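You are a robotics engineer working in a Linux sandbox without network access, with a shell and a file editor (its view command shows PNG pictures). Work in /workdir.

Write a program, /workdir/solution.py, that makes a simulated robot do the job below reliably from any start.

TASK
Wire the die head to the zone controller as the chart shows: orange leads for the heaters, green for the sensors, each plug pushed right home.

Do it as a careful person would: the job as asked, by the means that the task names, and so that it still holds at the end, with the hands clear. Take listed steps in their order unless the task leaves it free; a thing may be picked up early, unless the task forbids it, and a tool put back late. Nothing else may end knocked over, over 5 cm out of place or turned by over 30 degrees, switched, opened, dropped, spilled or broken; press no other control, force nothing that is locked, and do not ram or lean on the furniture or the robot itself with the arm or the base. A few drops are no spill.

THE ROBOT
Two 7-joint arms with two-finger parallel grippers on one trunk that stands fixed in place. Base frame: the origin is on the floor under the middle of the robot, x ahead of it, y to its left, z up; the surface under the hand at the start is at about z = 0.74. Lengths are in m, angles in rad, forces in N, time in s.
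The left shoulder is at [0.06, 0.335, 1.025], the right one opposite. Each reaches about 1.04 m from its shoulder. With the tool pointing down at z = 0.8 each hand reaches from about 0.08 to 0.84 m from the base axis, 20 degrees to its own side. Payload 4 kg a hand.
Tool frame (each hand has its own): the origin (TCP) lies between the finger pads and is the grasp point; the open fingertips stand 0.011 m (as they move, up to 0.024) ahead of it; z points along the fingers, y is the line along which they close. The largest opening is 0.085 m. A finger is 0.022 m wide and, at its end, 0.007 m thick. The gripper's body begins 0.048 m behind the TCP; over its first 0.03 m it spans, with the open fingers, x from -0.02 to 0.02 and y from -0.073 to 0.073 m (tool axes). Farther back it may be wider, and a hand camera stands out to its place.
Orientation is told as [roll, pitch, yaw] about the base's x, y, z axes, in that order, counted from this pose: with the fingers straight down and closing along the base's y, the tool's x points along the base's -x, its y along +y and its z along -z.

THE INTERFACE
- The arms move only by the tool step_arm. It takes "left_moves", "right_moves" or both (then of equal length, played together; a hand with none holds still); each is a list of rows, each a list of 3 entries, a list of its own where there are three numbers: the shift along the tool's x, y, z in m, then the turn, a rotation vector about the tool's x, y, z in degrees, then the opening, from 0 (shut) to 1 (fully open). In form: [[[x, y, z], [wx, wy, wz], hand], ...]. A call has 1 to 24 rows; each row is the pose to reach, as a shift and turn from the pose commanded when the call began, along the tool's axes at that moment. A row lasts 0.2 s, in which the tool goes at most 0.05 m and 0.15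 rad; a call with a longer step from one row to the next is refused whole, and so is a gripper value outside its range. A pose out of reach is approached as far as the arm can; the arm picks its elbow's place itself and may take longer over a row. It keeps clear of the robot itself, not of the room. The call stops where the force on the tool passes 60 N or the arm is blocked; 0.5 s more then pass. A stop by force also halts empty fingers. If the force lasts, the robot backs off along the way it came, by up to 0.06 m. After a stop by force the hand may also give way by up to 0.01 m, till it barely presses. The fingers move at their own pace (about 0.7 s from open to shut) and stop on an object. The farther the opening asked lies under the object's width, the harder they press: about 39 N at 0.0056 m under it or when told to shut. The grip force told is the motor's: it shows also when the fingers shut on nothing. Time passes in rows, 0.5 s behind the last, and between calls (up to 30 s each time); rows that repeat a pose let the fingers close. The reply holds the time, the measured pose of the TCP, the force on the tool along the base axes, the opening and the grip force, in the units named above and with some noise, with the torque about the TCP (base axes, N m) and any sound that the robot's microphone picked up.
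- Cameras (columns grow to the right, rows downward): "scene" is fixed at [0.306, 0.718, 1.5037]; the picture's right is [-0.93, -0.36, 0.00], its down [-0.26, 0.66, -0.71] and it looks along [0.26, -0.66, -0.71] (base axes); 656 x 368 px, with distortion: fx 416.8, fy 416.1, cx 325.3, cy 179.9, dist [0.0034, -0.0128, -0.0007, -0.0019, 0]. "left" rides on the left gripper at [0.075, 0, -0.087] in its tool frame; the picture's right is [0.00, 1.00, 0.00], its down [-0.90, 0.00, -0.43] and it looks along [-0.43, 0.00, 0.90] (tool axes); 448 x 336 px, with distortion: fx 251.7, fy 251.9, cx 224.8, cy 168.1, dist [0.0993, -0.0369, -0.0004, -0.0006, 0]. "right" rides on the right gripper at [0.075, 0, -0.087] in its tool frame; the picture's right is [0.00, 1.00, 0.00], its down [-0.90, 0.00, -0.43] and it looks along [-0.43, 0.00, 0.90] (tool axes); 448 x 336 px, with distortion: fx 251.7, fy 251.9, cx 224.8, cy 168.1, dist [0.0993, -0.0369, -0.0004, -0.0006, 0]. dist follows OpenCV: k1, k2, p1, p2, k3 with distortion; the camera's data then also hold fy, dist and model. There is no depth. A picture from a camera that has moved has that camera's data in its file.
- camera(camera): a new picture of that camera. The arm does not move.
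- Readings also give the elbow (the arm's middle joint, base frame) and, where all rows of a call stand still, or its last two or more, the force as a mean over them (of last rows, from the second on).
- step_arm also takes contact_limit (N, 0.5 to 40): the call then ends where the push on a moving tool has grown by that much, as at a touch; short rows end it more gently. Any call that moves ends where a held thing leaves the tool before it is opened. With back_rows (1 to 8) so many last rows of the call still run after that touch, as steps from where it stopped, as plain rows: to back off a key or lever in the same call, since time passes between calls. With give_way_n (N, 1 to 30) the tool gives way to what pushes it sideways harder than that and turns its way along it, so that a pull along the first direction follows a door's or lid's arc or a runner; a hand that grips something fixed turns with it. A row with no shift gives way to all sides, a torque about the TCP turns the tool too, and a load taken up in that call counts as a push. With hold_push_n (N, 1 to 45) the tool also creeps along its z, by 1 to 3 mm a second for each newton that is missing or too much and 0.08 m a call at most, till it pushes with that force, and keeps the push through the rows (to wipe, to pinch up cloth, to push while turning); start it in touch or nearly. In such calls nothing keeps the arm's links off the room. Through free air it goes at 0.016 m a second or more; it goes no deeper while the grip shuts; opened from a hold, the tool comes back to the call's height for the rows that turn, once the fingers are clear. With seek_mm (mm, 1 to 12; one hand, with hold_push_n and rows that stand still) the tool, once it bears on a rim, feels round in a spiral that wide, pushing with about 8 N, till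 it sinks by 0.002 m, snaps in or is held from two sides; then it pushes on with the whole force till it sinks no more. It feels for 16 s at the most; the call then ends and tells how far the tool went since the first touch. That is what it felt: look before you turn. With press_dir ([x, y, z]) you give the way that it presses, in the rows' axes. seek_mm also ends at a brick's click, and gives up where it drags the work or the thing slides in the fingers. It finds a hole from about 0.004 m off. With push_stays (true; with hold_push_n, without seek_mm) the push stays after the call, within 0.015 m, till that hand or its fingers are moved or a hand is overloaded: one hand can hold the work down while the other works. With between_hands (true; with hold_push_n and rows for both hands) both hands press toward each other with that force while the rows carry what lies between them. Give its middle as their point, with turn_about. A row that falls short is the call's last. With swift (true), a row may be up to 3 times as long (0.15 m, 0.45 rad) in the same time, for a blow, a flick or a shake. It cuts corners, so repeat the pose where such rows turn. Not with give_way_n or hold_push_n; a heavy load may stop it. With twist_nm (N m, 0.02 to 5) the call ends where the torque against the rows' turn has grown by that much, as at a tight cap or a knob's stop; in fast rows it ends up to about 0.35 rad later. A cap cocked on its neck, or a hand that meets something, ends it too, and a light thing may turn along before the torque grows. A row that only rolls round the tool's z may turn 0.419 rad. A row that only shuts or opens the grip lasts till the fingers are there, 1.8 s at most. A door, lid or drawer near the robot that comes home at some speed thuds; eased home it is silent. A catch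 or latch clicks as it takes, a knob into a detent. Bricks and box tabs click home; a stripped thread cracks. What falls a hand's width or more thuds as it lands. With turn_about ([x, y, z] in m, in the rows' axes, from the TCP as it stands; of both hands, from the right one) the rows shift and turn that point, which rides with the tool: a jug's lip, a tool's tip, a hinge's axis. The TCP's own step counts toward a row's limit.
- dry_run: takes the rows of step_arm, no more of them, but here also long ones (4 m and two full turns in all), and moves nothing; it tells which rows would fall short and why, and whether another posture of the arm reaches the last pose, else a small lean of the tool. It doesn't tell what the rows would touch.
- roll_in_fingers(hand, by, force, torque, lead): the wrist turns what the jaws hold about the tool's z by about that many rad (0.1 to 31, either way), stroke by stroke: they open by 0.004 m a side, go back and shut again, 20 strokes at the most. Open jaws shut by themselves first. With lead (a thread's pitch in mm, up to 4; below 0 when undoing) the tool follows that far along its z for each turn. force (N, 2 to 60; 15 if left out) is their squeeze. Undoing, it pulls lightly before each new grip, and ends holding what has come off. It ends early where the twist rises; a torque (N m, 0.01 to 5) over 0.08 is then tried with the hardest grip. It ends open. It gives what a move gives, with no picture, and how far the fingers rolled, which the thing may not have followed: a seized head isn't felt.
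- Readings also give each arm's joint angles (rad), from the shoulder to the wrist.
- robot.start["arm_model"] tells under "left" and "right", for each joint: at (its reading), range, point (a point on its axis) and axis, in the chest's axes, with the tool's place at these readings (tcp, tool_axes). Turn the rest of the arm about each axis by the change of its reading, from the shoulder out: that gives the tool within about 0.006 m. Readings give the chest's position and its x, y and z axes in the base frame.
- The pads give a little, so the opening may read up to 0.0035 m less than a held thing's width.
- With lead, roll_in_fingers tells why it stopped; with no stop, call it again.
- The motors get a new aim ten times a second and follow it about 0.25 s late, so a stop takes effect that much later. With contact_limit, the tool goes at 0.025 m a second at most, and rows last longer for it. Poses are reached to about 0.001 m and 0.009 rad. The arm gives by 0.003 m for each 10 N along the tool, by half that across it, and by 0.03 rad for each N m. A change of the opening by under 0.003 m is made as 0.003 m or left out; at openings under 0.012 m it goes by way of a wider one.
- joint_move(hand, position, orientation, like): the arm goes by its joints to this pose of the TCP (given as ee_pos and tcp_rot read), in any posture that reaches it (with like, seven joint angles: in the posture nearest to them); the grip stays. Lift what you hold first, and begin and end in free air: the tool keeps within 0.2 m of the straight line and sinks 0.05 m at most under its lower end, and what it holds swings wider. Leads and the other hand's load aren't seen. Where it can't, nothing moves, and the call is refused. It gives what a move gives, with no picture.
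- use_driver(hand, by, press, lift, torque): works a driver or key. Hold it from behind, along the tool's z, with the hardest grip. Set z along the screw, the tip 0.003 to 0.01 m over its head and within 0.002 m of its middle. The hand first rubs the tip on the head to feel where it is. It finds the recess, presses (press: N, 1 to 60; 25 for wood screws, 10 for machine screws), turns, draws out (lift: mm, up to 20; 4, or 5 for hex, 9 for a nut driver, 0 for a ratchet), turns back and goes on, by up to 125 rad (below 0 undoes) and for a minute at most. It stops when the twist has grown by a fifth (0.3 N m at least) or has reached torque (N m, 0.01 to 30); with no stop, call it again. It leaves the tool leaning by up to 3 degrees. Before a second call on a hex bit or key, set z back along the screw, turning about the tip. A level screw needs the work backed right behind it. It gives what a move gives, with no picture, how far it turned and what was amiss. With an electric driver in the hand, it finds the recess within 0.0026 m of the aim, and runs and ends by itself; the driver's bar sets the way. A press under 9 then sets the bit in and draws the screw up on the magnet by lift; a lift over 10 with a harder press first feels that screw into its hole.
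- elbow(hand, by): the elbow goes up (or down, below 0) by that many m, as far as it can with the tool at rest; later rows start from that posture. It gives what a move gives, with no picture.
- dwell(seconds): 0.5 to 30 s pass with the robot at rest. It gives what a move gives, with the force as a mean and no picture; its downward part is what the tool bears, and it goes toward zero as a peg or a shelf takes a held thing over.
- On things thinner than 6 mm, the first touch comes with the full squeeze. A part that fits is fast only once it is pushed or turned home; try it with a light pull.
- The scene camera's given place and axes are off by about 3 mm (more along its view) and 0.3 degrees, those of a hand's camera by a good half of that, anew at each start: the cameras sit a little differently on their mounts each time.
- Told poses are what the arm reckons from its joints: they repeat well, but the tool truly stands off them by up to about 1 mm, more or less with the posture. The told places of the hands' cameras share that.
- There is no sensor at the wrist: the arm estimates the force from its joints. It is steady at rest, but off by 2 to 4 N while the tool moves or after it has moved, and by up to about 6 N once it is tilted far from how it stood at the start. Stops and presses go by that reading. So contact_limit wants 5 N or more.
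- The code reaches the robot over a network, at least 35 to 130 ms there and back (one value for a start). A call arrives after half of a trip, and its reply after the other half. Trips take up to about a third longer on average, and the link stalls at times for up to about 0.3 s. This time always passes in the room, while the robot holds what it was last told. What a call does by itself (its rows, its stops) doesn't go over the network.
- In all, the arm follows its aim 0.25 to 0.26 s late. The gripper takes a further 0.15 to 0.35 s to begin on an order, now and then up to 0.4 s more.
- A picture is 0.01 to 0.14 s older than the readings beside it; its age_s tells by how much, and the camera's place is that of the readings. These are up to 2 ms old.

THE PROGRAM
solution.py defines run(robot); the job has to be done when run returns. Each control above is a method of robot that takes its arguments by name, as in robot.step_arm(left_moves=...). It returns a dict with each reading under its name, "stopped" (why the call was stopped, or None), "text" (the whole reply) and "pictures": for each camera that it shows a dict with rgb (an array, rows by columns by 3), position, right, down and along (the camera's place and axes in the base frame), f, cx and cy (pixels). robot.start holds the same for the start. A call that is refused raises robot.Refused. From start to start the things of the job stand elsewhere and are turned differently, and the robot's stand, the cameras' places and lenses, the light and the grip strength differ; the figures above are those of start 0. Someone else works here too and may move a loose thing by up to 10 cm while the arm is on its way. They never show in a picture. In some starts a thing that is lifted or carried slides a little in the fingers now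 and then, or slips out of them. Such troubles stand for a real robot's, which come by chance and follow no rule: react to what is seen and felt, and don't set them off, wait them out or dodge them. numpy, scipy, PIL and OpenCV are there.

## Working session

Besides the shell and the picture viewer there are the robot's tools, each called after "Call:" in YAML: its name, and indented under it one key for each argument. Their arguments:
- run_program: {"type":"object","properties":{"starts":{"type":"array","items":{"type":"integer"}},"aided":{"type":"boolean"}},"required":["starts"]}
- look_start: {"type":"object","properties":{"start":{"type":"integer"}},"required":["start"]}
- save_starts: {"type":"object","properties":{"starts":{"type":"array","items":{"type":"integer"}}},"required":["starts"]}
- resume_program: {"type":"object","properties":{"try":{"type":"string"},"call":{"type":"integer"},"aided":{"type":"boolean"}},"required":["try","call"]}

Start 0 reads:
t: 0.0
left_ee_pos: [0.4264, 0.1728, 1.1315]
left_tcp_rot: [0.0, 0.0, 0.001]
left_force: [0.0, 0.0, 0.0]
left_wrist_torque: [0.0, 0.0, 0.0]
left_width: 0.0852
left_finger_force: 0.1
left_joint angles: [0.002, 0.243, -0.539, 1.342, 0.124, 1.59, 2.615]
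left_elbow: [0.1582, 0.3359, 1.4341]
right_ee_pos: [0.4332, -0.1535, 1.0685]
right_tcp_rot: [0.002, 0.002, 0.0]
right_force: [0.0, 0.0, 0.0]
right_wrist_torque: [0.0, 0.0, 0.0]
right_width: 0.0852
right_finger_force: 0.0
right_joint angles: [-0.079, 0.328, -0.724, 1.477, 0.216, 1.419, 2.491]
right_elbow: [0.1912, -0.347, 1.4241]
chest position: [-0.0001, -0.0001, 1.0248]
chest axes: [[1.0, 0.0, 0.0], [0.0, 1.0, 0.0], [0.0, 0.0, 1.0]]
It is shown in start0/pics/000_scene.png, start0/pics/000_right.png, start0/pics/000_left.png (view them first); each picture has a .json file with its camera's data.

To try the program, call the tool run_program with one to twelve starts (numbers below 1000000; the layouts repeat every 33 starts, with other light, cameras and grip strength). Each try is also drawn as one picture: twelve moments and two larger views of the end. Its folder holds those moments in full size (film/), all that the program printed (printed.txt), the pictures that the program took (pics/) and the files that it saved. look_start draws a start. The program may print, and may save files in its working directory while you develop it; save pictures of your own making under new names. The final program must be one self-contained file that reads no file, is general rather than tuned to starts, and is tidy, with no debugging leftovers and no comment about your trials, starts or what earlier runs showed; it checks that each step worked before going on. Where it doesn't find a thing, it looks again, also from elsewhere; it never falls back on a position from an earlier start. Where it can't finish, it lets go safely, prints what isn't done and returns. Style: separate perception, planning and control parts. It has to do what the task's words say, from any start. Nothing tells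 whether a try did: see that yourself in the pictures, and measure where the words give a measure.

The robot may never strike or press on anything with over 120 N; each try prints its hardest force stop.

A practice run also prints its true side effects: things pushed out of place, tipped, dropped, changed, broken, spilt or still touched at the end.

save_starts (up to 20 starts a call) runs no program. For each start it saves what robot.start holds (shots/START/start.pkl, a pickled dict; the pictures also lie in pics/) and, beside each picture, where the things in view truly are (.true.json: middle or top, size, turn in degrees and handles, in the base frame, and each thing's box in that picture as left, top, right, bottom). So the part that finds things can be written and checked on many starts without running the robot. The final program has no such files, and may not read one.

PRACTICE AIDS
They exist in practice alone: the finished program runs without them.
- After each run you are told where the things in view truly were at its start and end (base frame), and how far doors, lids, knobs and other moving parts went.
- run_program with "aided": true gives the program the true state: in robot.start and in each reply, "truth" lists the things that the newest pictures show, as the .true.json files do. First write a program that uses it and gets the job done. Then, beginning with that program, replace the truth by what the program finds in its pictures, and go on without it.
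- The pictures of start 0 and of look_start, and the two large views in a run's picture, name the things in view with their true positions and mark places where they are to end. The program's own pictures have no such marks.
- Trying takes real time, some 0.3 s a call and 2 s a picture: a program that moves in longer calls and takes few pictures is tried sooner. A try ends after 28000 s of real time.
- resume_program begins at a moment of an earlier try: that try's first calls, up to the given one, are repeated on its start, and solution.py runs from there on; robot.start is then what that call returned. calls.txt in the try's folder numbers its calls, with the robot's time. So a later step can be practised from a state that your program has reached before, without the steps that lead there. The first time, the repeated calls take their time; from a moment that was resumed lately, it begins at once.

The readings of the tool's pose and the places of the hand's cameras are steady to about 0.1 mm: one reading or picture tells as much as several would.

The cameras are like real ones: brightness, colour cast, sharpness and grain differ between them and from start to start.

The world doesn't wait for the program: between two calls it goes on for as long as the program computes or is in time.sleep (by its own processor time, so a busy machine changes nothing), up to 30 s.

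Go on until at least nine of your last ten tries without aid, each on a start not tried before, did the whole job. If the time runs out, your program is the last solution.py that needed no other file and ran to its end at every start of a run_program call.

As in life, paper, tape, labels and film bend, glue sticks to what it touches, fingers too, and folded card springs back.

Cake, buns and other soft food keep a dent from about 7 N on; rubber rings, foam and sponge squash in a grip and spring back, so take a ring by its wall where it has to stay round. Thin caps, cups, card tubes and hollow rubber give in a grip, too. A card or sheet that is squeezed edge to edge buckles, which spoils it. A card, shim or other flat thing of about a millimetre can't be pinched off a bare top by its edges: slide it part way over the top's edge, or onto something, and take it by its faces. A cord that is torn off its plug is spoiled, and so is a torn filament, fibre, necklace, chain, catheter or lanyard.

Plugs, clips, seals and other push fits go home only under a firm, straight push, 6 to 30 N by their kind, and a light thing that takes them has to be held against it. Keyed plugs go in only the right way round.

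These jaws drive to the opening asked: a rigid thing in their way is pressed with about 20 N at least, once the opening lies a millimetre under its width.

```bash
cd /workdir; ls -laR . | head -60; cat start0/pics/*.json; nproc; free -g; python3 -c "import cv2, scipy, numpy; print(cv2.__version__, scipy.__version__, numpy.__version__)"; pip list 2>/dev/null
```

```text
.:
total 16
drwxr-xr-x  4 agent agent 4096 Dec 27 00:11 .
drwxr-xr-x 22 root  root  4096 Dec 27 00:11 ..
drwxr-xr-x  2 agent agent 4096 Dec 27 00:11 pics
drwxr-xr-x  3 agent agent 4096 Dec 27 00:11 start0

./pics:
total 8
drwxr-xr-x 2 agent agent 4096 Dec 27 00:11 .
drwxr-xr-x 4 agent agent 4096 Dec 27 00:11 ..

./start0:
total 12
drwxr-xr-x 3 agent agent 4096 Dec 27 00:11 .
drwxr-xr-x 4 agent agent 4096 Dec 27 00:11 ..
drwxr-xr-x 2 agent agent 4096 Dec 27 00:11 pics

./start0/pics:
total 800
drwxr-xr-x 2 agent agent   4096 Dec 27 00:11 .
drwxr-xr-x 3 agent agent   4096 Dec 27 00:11 ..
-rw-r--r-- 1 agent agent    274 Jan  1  1970 000_left.json
-rw-r--r-- 1 agent agent 202567 Jan  1  1970 000_left.png
-rw-r--r-- 1 agent agent    276 Jan  1  1970 000_right.json
-rw-r--r-- 1 agent agent 205656 Jan  1  1970 000_right.png
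-rw-r--r-- 1 agent agent    277 Jan  1  1970 000_scene.json
-rw-r--r-- 1 agent agent 384139 Jan  1  1970 000_scene.png
{"position": [0.3506, 0.1727, 1.219], "right": [0.0005, 1.0, 0.0019], "down": [0.9021, -0.0012, 0.4317], "along": [0.4317, 0.0015, -0.9021], "f": 251.7, "cx": 224.8, "cy": 168.1, "fy": 251.9, "dist": [0.0993, -0.0369, -0.0004, -0.0006, 0], "model": "radial", "age_s": 0.051}{"position": [0.3577, -0.1539, 1.1566], "right": [0.0007, 1.0, 0.0026], "down": [0.9029, -0.0017, 0.4299], "along": [0.4299, 0.0021, -0.9029], "f": 251.7, "cx": 224.8, "cy": 168.1, "fy": 251.9, "dist": [0.0993, -0.0369, -0.0004, -0.0006, 0], "model": "radial", "age_s": 0.035}{"position": [0.306, 0.718, 1.5037], "right": [-0.9318, -0.3629, 0.0], "down": [-0.2568, 0.6595, -0.7064], "along": [0.2563, -0.6583, -0.7078], "f": 416.8, "cx": 325.3, "cy": 179.9, "fy": 416.1, "dist": [0.0034, -0.0128, -0.0007, -0.0019, 0], "model": "radial", "age_s": 0.058}2
               total        used        free      shared  buff/cache   available
Mem:               3           0           3           0           0           3
Swap:              0           0           0
4.12.0 1.16.1 2.3.5
```

View /workdir/start0/pics/000_scene.png

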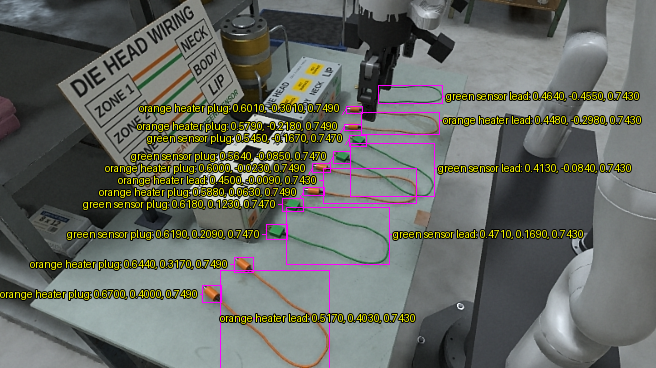

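View /workdir/start0/pics/000_right.png

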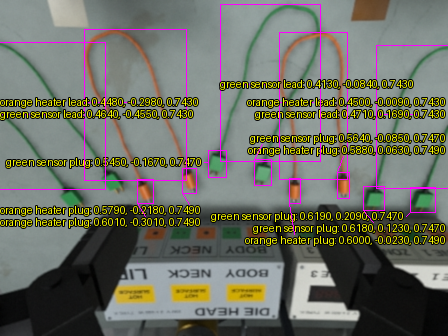

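View /workdir/start0/pics/000_left.png

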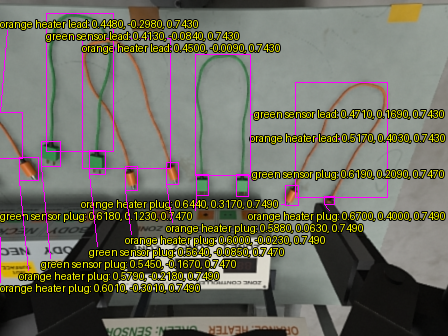

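Call:
save_starts:
  starts: [0,1,2,3,4,5,6,7,8,9,10,11,12,13,14,15,16,17,18,19]

```text
shots/0: start.pkl, pics/000_scene.true.json, pics/000_right.true.json, pics/000_left.true.json
shots/1: start.pkl, pics/000_scene.true.json, pics/000_right.true.json, pics/000_left.true.json
shots/2: start.pkl, pics/000_scene.true.json, pics/000_right.true.json, pics/000_left.true.json
shots/3: start.pkl, pics/000_scene.true.json, pics/000_right.true.json, pics/000_left.true.json
shots/4: start.pkl, pics/000_scene.true.json, pics/000_right.true.json, pics/000_left.true.json
shots/5: start.pkl, pics/000_scene.true.json, pics/000_right.true.json, pics/000_left.true.json
shots/6: start.pkl, pics/000_scene.true.json, pics/000_right.true.json, pics/000_left.true.json
shots/7: start.pkl, pics/000_scene.true.json, pics/000_right.true.json, pics/000_left.true.json
shots/8: start.pkl, pics/000_scene.true.json, pics/000_right.true.json, pics/000_left.true.json
shots/9: start.pkl, pics/000_scene.true.json, pics/000_right.true.json, pics/000_left.true.json
shots/10: start.pkl, pics/000_scene.true.json, pics/000_right.true.json, pics/000_left.true.json
shots/11: start.pkl, pics/000_scene.true.json, pics/000_right.true.json, pics/000_left.true.json
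shots/12: start.pkl, pics/000_scene.true.json, pics/000_right.true.json, pics/000_left.true.json
shots/13: start.pkl, pics/000_scene.true.json, pics/000_right.true.json, pics/000_left.true.json
shots/14: start.pkl, pics/000_scene.true.json, pics/000_right.true.json, pics/000_left.true.json
shots/15: start.pkl, pics/000_scene.true.json, pics/000_right.true.json, pics/000_left.true.json
shots/16: start.pkl, pics/000_scene.true.json, pics/000_right.true.json, pics/000_left.true.json
shots/17: start.pkl, pics/000_scene.true.json, pics/000_right.true.json, pics/000_left.true.json
shots/18: start.pkl, pics/000_scene.true.json, pics/000_right.true.json, pics/000_left.true.json
shots/19: start.pkl, pics/000_scene.true.json, pics/000_right.true.json, pics/000_left.true.json
```

```bash
cd /workdir; ls -R shots/0; python3 -c "
import json,pickle
for c in ['scene','left','right']:
    d=json.load(open(f'shots/0/pics/000_{c}.true.json'))
    print(c)
    if isinstance(d,list):
        for x in d: print('  ',x)
    else:
        for k,v in d.items():
            if isinstance(v,list):
                print(k)
                for x in v: print('  ',x)
            else: print(k,v)
s=pickle.load(open('shots/0/start.pkl','rb'))
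for k,v in s.items():
    if k!='pictures': print(k,':',v)
    else:
        for c,p in v.items(): print(c,{a:(b if a!='rgb' else b.shape) for a,b in p.items()})
"
```

```text
shots/0:
pics
start.pkl

shots/0/pics:
000_left.json
000_left.png
000_left.true.json
000_right.json
000_right.png
000_right.true.json
000_scene.json
000_scene.png
000_scene.true.json
scene
time_s 0.0
things
   {'name': 'orange heater lead', 'centre': [0.517, 0.403, 0.743], 'corners': [[0.648, 0.407, 0.749], [0.436, 0.461, 0.742], [0.42, 0.403, 0.742], [0.622, 0.324, 0.749]], 'top_z': 0.749, 'box': [220, 270, 329, 368]}
   {'name': 'orange heater plug', 'centre': [0.67, 0.4, 0.749], 'size': [0.018, 0.018, 0.05], 'yaw': -108.0, 'tilt': 90, 'foot_top_z': [0.739, 0.759], 'box': [202, 285, 221, 302]}
   {'name': 'orange heater plug', 'centre': [0.644, 0.317, 0.749], 'size': [0.018, 0.018, 0.05], 'yaw': -108.0, 'tilt': 90, 'foot_top_z': [0.74, 0.758], 'box': [234, 257, 253, 272]}
   {'name': 'green sensor lead', 'centre': [0.471, 0.169, 0.743], 'corners': [[0.594, 0.124, 0.747], [0.595, 0.21, 0.747], [0.377, 0.201, 0.742], [0.381, 0.137, 0.742]], 'top_z': 0.747, 'box': [286, 207, 389, 264]}
   {'name': 'green sensor plug', 'centre': [0.619, 0.209, 0.747], 'size': [0.025, 0.014, 0.051], 'yaw': -91.0, 'tilt': 90, 'foot_top_z': [0.74, 0.754], 'box': [266, 224, 287, 239]}
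   {'name': 'green sensor plug', 'centre': [0.618, 0.123, 0.747], 'size': [0.025, 0.014, 0.051], 'yaw': -91.0, 'tilt': 90, 'foot_top_z': [0.74, 0.754], 'box': [282, 198, 303, 211]}
   {'name': 'orange heater lead', 'centre': [0.45, -0.009, 0.743], 'corners': [[0.577, -0.025, 0.749], [0.565, 0.059, 0.749], [0.351, -0.003, 0.745], [0.368, -0.061, 0.744]], 'top_z': 0.749, 'box': [323, 168, 416, 203]}
   {'name': 'orange heater plug', 'centre': [0.588, 0.063, 0.749], 'size': [0.018, 0.018, 0.05], 'yaw': -79.0, 'tilt': 90, 'foot_top_z': [0.739, 0.759], 'box': [303, 187, 324, 195]}
   {'name': 'orange heater plug', 'centre': [0.6, -0.023, 0.749], 'size': [0.018, 0.018, 0.05], 'yaw': -86.0, 'tilt': 90, 'foot_top_z': [0.739, 0.759], 'box': [312, 163, 330, 172]}
   {'name': 'green sensor lead', 'centre': [0.413, -0.084, 0.743], 'corners': [[0.541, -0.081, 0.747], [0.331, -0.025, 0.742], [0.319, -0.084, 0.742], [0.522, -0.161, 0.747]], 'top_z': 0.747, 'box': [350, 143, 434, 196]}
   {'name': 'green sensor plug', 'centre': [0.564, -0.085, 0.747], 'size': [0.025, 0.014, 0.051], 'yaw': -101.0, 'tilt': 90, 'foot_top_z': [0.74, 0.754], 'box': [333, 151, 350, 163]}
   {'name': 'green sensor plug', 'centre': [0.545, -0.167, 0.747], 'size': [0.025, 0.014, 0.051], 'yaw': -107.0, 'tilt': 90, 'foot_top_z': [0.74, 0.754], 'box': [349, 135, 366, 146]}
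   {'name': 'orange heater lead', 'centre': [0.448, -0.298, 0.743], 'corners': [[0.579, -0.307, 0.749], [0.556, -0.224, 0.749], [0.349, -0.293, 0.742], [0.366, -0.351, 0.742]], 'top_z': 0.749, 'box': [361, 112, 439, 134]}
   {'name': 'orange heater plug', 'centre': [0.579, -0.218, 0.749], 'size': [0.018, 0.018, 0.05], 'yaw': -75.0, 'tilt': 90, 'foot_top_z': [0.739, 0.759], 'box': [344, 124, 361, 130]}
   {'name': 'orange heater plug', 'centre': [0.601, -0.301, 0.749], 'size': [0.018, 0.018, 0.05], 'yaw': -75.0, 'tilt': 90, 'foot_top_z': [0.74, 0.758], 'box': [346, 106, 362, 113]}
   {'name': 'green sensor lead', 'centre': [0.464, -0.455, 0.743], 'corners': [[0.595, -0.444, 0.747], [0.56, -0.366, 0.747], [0.365, -0.465, 0.742], [0.392, -0.52, 0.742]], 'top_z': 0.747, 'box': [378, 85, 442, 103]}
left
time_s 0.0
things
   {'name': 'orange heater lead', 'centre': [0.517, 0.403, 0.743], 'corners': [[0.648, 0.407, 0.749], [0.436, 0.461, 0.742], [0.42, 0.403, 0.742], [0.622, 0.324, 0.749]], 'top_z': 0.749, 'box': [295, 82, 387, 197]}
   {'name': 'orange heater plug', 'centre': [0.67, 0.4, 0.749], 'size': [0.018, 0.018, 0.05], 'yaw': -108.0, 'tilt': 90, 'foot_top_z': [0.739, 0.759], 'box': [324, 196, 334, 204]}
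   {'name': 'orange heater plug', 'centre': [0.644, 0.317, 0.749], 'size': [0.018, 0.018, 0.05], 'yaw': -108.0, 'tilt': 90, 'foot_top_z': [0.74, 0.758], 'box': [285, 185, 298, 205]}
   {'name': 'green sensor lead', 'centre': [0.471, 0.169, 0.743], 'corners': [[0.594, 0.124, 0.747], [0.595, 0.21, 0.747], [0.377, 0.201, 0.742], [0.381, 0.137, 0.742]], 'top_z': 0.747, 'box': [195, 54, 250, 175]}
   {'name': 'green sensor plug', 'centre': [0.619, 0.209, 0.747], 'size': [0.025, 0.014, 0.051], 'yaw': -91.0, 'tilt': 90, 'foot_top_z': [0.74, 0.754], 'box': [236, 174, 248, 196]}
   {'name': 'green sensor plug', 'centre': [0.618, 0.123, 0.747], 'size': [0.025, 0.014, 0.051], 'yaw': -91.0, 'tilt': 90, 'foot_top_z': [0.74, 0.754], 'box': [196, 174, 208, 195]}
   {'name': 'orange heater lead', 'centre': [0.45, -0.009, 0.743], 'corners': [[0.577, -0.025, 0.749], [0.565, 0.059, 0.749], [0.351, -0.003, 0.745], [0.368, -0.061, 0.744]], 'top_z': 0.749, 'box': [82, 38, 170, 168]}
   {'name': 'orange heater plug', 'centre': [0.588, 0.063, 0.749], 'size': [0.018, 0.018, 0.05], 'yaw': -79.0, 'tilt': 90, 'foot_top_z': [0.739, 0.759], 'box': [166, 162, 178, 184]}
   {'name': 'orange heater plug', 'centre': [0.6, -0.023, 0.749], 'size': [0.018, 0.018, 0.05], 'yaw': -86.0, 'tilt': 90, 'foot_top_z': [0.739, 0.759], 'box': [125, 166, 137, 190]}
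   {'name': 'green sensor lead', 'centre': [0.413, -0.084, 0.743], 'corners': [[0.541, -0.081, 0.747], [0.331, -0.025, 0.742], [0.319, -0.084, 0.742], [0.522, -0.161, 0.747]], 'top_z': 0.747, 'box': [46, 13, 113, 151]}
   {'name': 'green sensor plug', 'centre': [0.564, -0.085, 0.747], 'size': [0.025, 0.014, 0.051], 'yaw': -101.0, 'tilt': 90, 'foot_top_z': [0.74, 0.754], 'box': [89, 150, 105, 174]}
   {'name': 'green sensor plug', 'centre': [0.545, -0.167, 0.747], 'size': [0.025, 0.014, 0.051], 'yaw': -107.0, 'tilt': 90, 'foot_top_z': [0.74, 0.754], 'box': [41, 141, 60, 166]}
   {'name': 'orange heater lead', 'centre': [0.448, -0.298, 0.743], 'corners': [[0.579, -0.307, 0.749], [0.556, -0.224, 0.749], [0.349, -0.293, 0.742], [0.366, -0.351, 0.742]], 'top_z': 0.749, 'box': [-8, 112, 22, 158]}
   {'name': 'orange heater plug', 'centre': [0.579, -0.218, 0.749], 'size': [0.018, 0.018, 0.05], 'yaw': -75.0, 'tilt': 90, 'foot_top_z': [0.739, 0.759], 'box': [19, 157, 38, 180]}
   {'name': 'orange heater plug', 'centre': [0.601, -0.301, 0.749], 'size': [0.018, 0.018, 0.05], 'yaw': -75.0, 'tilt': 90, 'foot_top_z': [0.74, 0.758], 'box': [-8, 176, -1, 190]}
   {'name': 'green sensor lead', 'centre': [0.464, -0.455, 0.743], 'corners': [[0.595, -0.444, 0.747], [0.56, -0.366, 0.747], [0.365, -0.465, 0.742], [0.392, -0.52, 0.742]], 'top_z': 0.747}
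right
time_s 0.0
things
   {'name': 'orange heater lead', 'centre': [0.517, 0.403, 0.743], 'corners': [[0.648, 0.407, 0.749], [0.436, 0.461, 0.742], [0.42, 0.403, 0.742], [0.622, 0.324, 0.749]], 'top_z': 0.749}
   {'name': 'orange heater plug', 'centre': [0.67, 0.4, 0.749], 'size': [0.018, 0.018, 0.05], 'yaw': -108.0, 'tilt': 90, 'foot_top_z': [0.739, 0.759]}
   {'name': 'orange heater plug', 'centre': [0.644, 0.317, 0.749], 'size': [0.018, 0.018, 0.05], 'yaw': -108.0, 'tilt': 90, 'foot_top_z': [0.74, 0.758]}
   {'name': 'green sensor lead', 'centre': [0.471, 0.169, 0.743], 'corners': [[0.594, 0.124, 0.747], [0.595, 0.21, 0.747], [0.377, 0.201, 0.742], [0.381, 0.137, 0.742]], 'top_z': 0.747, 'box': [376, 45, 458, 188]}
   {'name': 'green sensor plug', 'centre': [0.619, 0.209, 0.747], 'size': [0.025, 0.014, 0.051], 'yaw': -91.0, 'tilt': 90, 'foot_top_z': [0.74, 0.754], 'box': [410, 187, 435, 212]}
   {'name': 'green sensor plug', 'centre': [0.618, 0.123, 0.747], 'size': [0.025, 0.014, 0.051], 'yaw': -91.0, 'tilt': 90, 'foot_top_z': [0.74, 0.754], 'box': [363, 186, 384, 210]}
   {'name': 'orange heater lead', 'centre': [0.45, -0.009, 0.743], 'corners': [[0.577, -0.025, 0.749], [0.565, 0.059, 0.749], [0.351, -0.003, 0.745], [0.368, -0.061, 0.744]], 'top_z': 0.749, 'box': [279, 32, 347, 179]}
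   {'name': 'orange heater plug', 'centre': [0.588, 0.063, 0.749], 'size': [0.018, 0.018, 0.05], 'yaw': -79.0, 'tilt': 90, 'foot_top_z': [0.739, 0.759], 'box': [337, 172, 349, 198]}
   {'name': 'orange heater plug', 'centre': [0.6, -0.023, 0.749], 'size': [0.018, 0.018, 0.05], 'yaw': -86.0, 'tilt': 90, 'foot_top_z': [0.739, 0.759], 'box': [289, 178, 300, 203]}
   {'name': 'green sensor lead', 'centre': [0.413, -0.084, 0.743], 'corners': [[0.541, -0.081, 0.747], [0.331, -0.025, 0.742], [0.319, -0.084, 0.742], [0.522, -0.161, 0.747]], 'top_z': 0.747, 'box': [220, 4, 320, 161]}
   {'name': 'green sensor plug', 'centre': [0.564, -0.085, 0.747], 'size': [0.025, 0.014, 0.051], 'yaw': -101.0, 'tilt': 90, 'foot_top_z': [0.74, 0.754], 'box': [254, 159, 271, 185]}
   {'name': 'green sensor plug', 'centre': [0.545, -0.167, 0.747], 'size': [0.025, 0.014, 0.051], 'yaw': -107.0, 'tilt': 90, 'foot_top_z': [0.74, 0.754], 'box': [208, 150, 226, 177]}
   {'name': 'orange heater lead', 'centre': [0.448, -0.298, 0.743], 'corners': [[0.579, -0.307, 0.749], [0.556, -0.224, 0.749], [0.349, -0.293, 0.742], [0.366, -0.351, 0.742]], 'top_z': 0.749, 'box': [84, 29, 186, 180]}
   {'name': 'orange heater plug', 'centre': [0.579, -0.218, 0.749], 'size': [0.018, 0.018, 0.05], 'yaw': -75.0, 'tilt': 90, 'foot_top_z': [0.739, 0.759], 'box': [182, 168, 196, 193]}
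   {'name': 'orange heater plug', 'centre': [0.601, -0.301, 0.749], 'size': [0.018, 0.018, 0.05], 'yaw': -75.0, 'tilt': 90, 'foot_top_z': [0.74, 0.758], 'box': [137, 179, 153, 203]}
   {'name': 'green sensor lead', 'centre': [0.464, -0.455, 0.743], 'corners': [[0.595, -0.444, 0.747], [0.56, -0.366, 0.747], [0.365, -0.465, 0.742], [0.392, -0.52, 0.742]], 'top_z': 0.747, 'box': [-9, 42, 105, 189]}
stopped : None
text : t: 0.0
left_ee_pos: [0.4264, 0.1728, 1.1315]
left_tcp_rot: [0.0, 0.0, 0.001]
left_force: [0.0, 0.0, 0.0]
left_wrist_torque: [0.0, 0.0, 0.0]
left_width: 0.0852
left_finger_force: 0.1
left_joint angles: [0.002, 0.243, -0.539, 1.342, 0.124, 1.59, 2.615]
left_elbow: [0.1582, 0.3359, 1.4341]
right_ee_pos: [0.4332, -0.1535, 1.0685]
right_tcp_rot: [0.002, 0.002, 0.0]
right_force: [0.0, 0.0, 0.0]
right_wrist_torque: [0.0, 0.0, 0.0]
right_width: 0.0852
right_finger_force: 0.0
right_joint angles: [-0.079, 0.328, -0.724, 1.477, 0.216, 1.419, 2.491]
right_elbow: [0.1912, -0.347, 1.4241]
chest position: [-0.0001, -0.0001, 1.0248]
chest axes: [[1.0, 0.0, 0.0], [0.0, 1.0, 0.0], [0.0, 0.0, 1.0]]
t : 0.0
left_ee_pos : [0.4264, 0.1728, 1.1315]
left_tcp_rot : [0.0, 0.0, 0.001]
left_force : [0.0, 0.0, 0.0]
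left_wrist_torque : [0.0, 0.0, 0.0]
left_width : 0.0852
left_finger_force : 0.1
left_joint angles : [0.002, 0.243, -0.539, 1.342, 0.124, 1.59, 2.615]
left_elbow : [0.1582, 0.3359, 1.4341]
right_ee_pos : [0.4332, -0.1535, 1.0685]
right_tcp_rot : [0.002, 0.002, 0.0]
right_force : [0.0, 0.0, 0.0]
right_wrist_torque : [0.0, 0.0, 0.0]
right_width : 0.0852
right_finger_force : 0.0
right_joint angles : [-0.079, 0.328, -0.724, 1.477, 0.216, 1.419, 2.491]
right_elbow : [0.1912, -0.347, 1.4241]
chest position : [-0.0001, -0.0001, 1.0248]
chest axes : [[1.0, 0.0, 0.0], [0.0, 1.0, 0.0], [0.0, 0.0, 1.0]]
scene {'position': array([0.306 , 0.718 , 1.5037]), 'right': array([-0.9318, -0.3629,  0.    ]), 'down': array([-0.2568,  0.6595, -0.7064]), 'along': array([ 0.2563, -0.6583, -0.7078]), 'f': 416.8, 'cx': 325.3, 'cy': 179.9, 'fy': 416.1, 'dist': array([ 0.0034, -0.0128, -0.0007, -0.0019,  0.    ]), 'model': 'radial', 'age_s': 0.058, 'rgb': (368, 656, 3)}
right {'position': array([ 0.3577, -0.1539,  1.1566]), 'right': array([7.0e-04, 1.0e+00, 2.6e-03]), 'down': array([ 0.9029, -0.0017,  0.4299]), 'along': array([ 0.4299,  0.0021, -0.9029]), 'f': 251.7, 'cx': 224.8, 'cy': 168.1, 'fy': 251.9, 'dist': array([ 0.0993, -0.0369, -0.0004, -0.0006,  0.    ]), 'model': 'radial', 'age_s': 0.035, 'rgb': (336, 448, 3)}
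left {'position': array([0.3506, 0.1727, 1.219 ]), 'right': array([5.0e-04, 1.0e+00, 1.9e-03]), 'down': array([ 0.9021, -0.0012,  0.4317]), 'along': array([ 0.4317,  0.0015, -0.9021]), 'f': 251.7, 'cx': 224.8, 'cy': 168.1, 'fy': 251.9, 'dist': array([ 0.0993, -0.0369, -0.0004, -0.0006,  0.    ]), 'model': 'radial', 'age_s': 0.051, 'rgb': (336, 448, 3)}
arm_model : {'left': {'at': [0.00209, 0.2426, -0.53878, 1.34146, 0.12374, 1.59069, 2.61538], 'range': [[-3.05433, 3.05433], [-2.19911, 2.19911], [-3.05433, 3.05433], [0.03491, 2.53073], [-3.05433, 3.05433], [-2.04204, 2.04204], [-3.05433, 3.05433]], 'point': [[0.06, 0.33, -0.1284], [0.06, 0.3354, 0.0], [0.1106, 0.3416, 0.2042], [0.1579, 0.3361, 0.4092], [0.335, 0.2261, 0.4141], [0.4266, 0.1728, 0.4163], [0.4265, 0.1727, 0.2488]], 'axis': [[0.0, 0.0, -1.0], [0.0021, 1.0, 0.0], [0.2402, -0.0005, 0.9707], [0.4998, 0.8573, -0.1233], [0.865, -0.5014, 0.0199], [0.5015, 0.8652, 0.0001], [0.0, 0.0001, -1.0]], 'slides': [False, False, False, False, False, False, False], 'tcp': [0.4265, 0.1727, 0.1068], 'tool_axes': [[-1.0, -0.0009, 0.0], [-0.0009, 1.0, 0.0001], [0.0, 0.0001, -1.0]]}, 'right': {'at': [-0.07871, 0.32812, -0.72361, 1.47707, 0.21572, 1.41913, 2.49093], 'range': [[-3.05433, 3.05433], [-2.19911, 2.19911], [-3.05433, 3.05433], [0.03491, 2.53073], [-3.05433, 3.05433], [-2.04204, 2.04204], [-3.05433, 3.05433]], 'point': [[0.06, -0.33, -0.1284], [0.0596, -0.3354, 0.0], [0.1267, -0.347, 0.1991], [0.1907, -0.3473, 0.3997], [0.3509, -0.2173, 0.3693], [0.4341, -0.1537, 0.3532], [0.4337, -0.1534, 0.1858]], 'axis': [[0.0, 0.0, 1.0], [0.0786, 0.9969, 0.0], [-0.3213, 0.0253, -0.9466], [-0.5658, 0.7964, 0.2134], [-0.786, -0.5992, 0.152], [-0.606, 0.7955, 0.0019], [0.0018, -0.0009, 1.0]], 'slides': [False, False, False, False, False,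 False, False], 'tcp': [0.4334, -0.1533, 0.0437], 'tool_axes': [[-1.0, -0.0005, 0.0018], [-0.0004, 1.0, 0.0009], [-0.0018, 0.0009, -1.0]]}}
```

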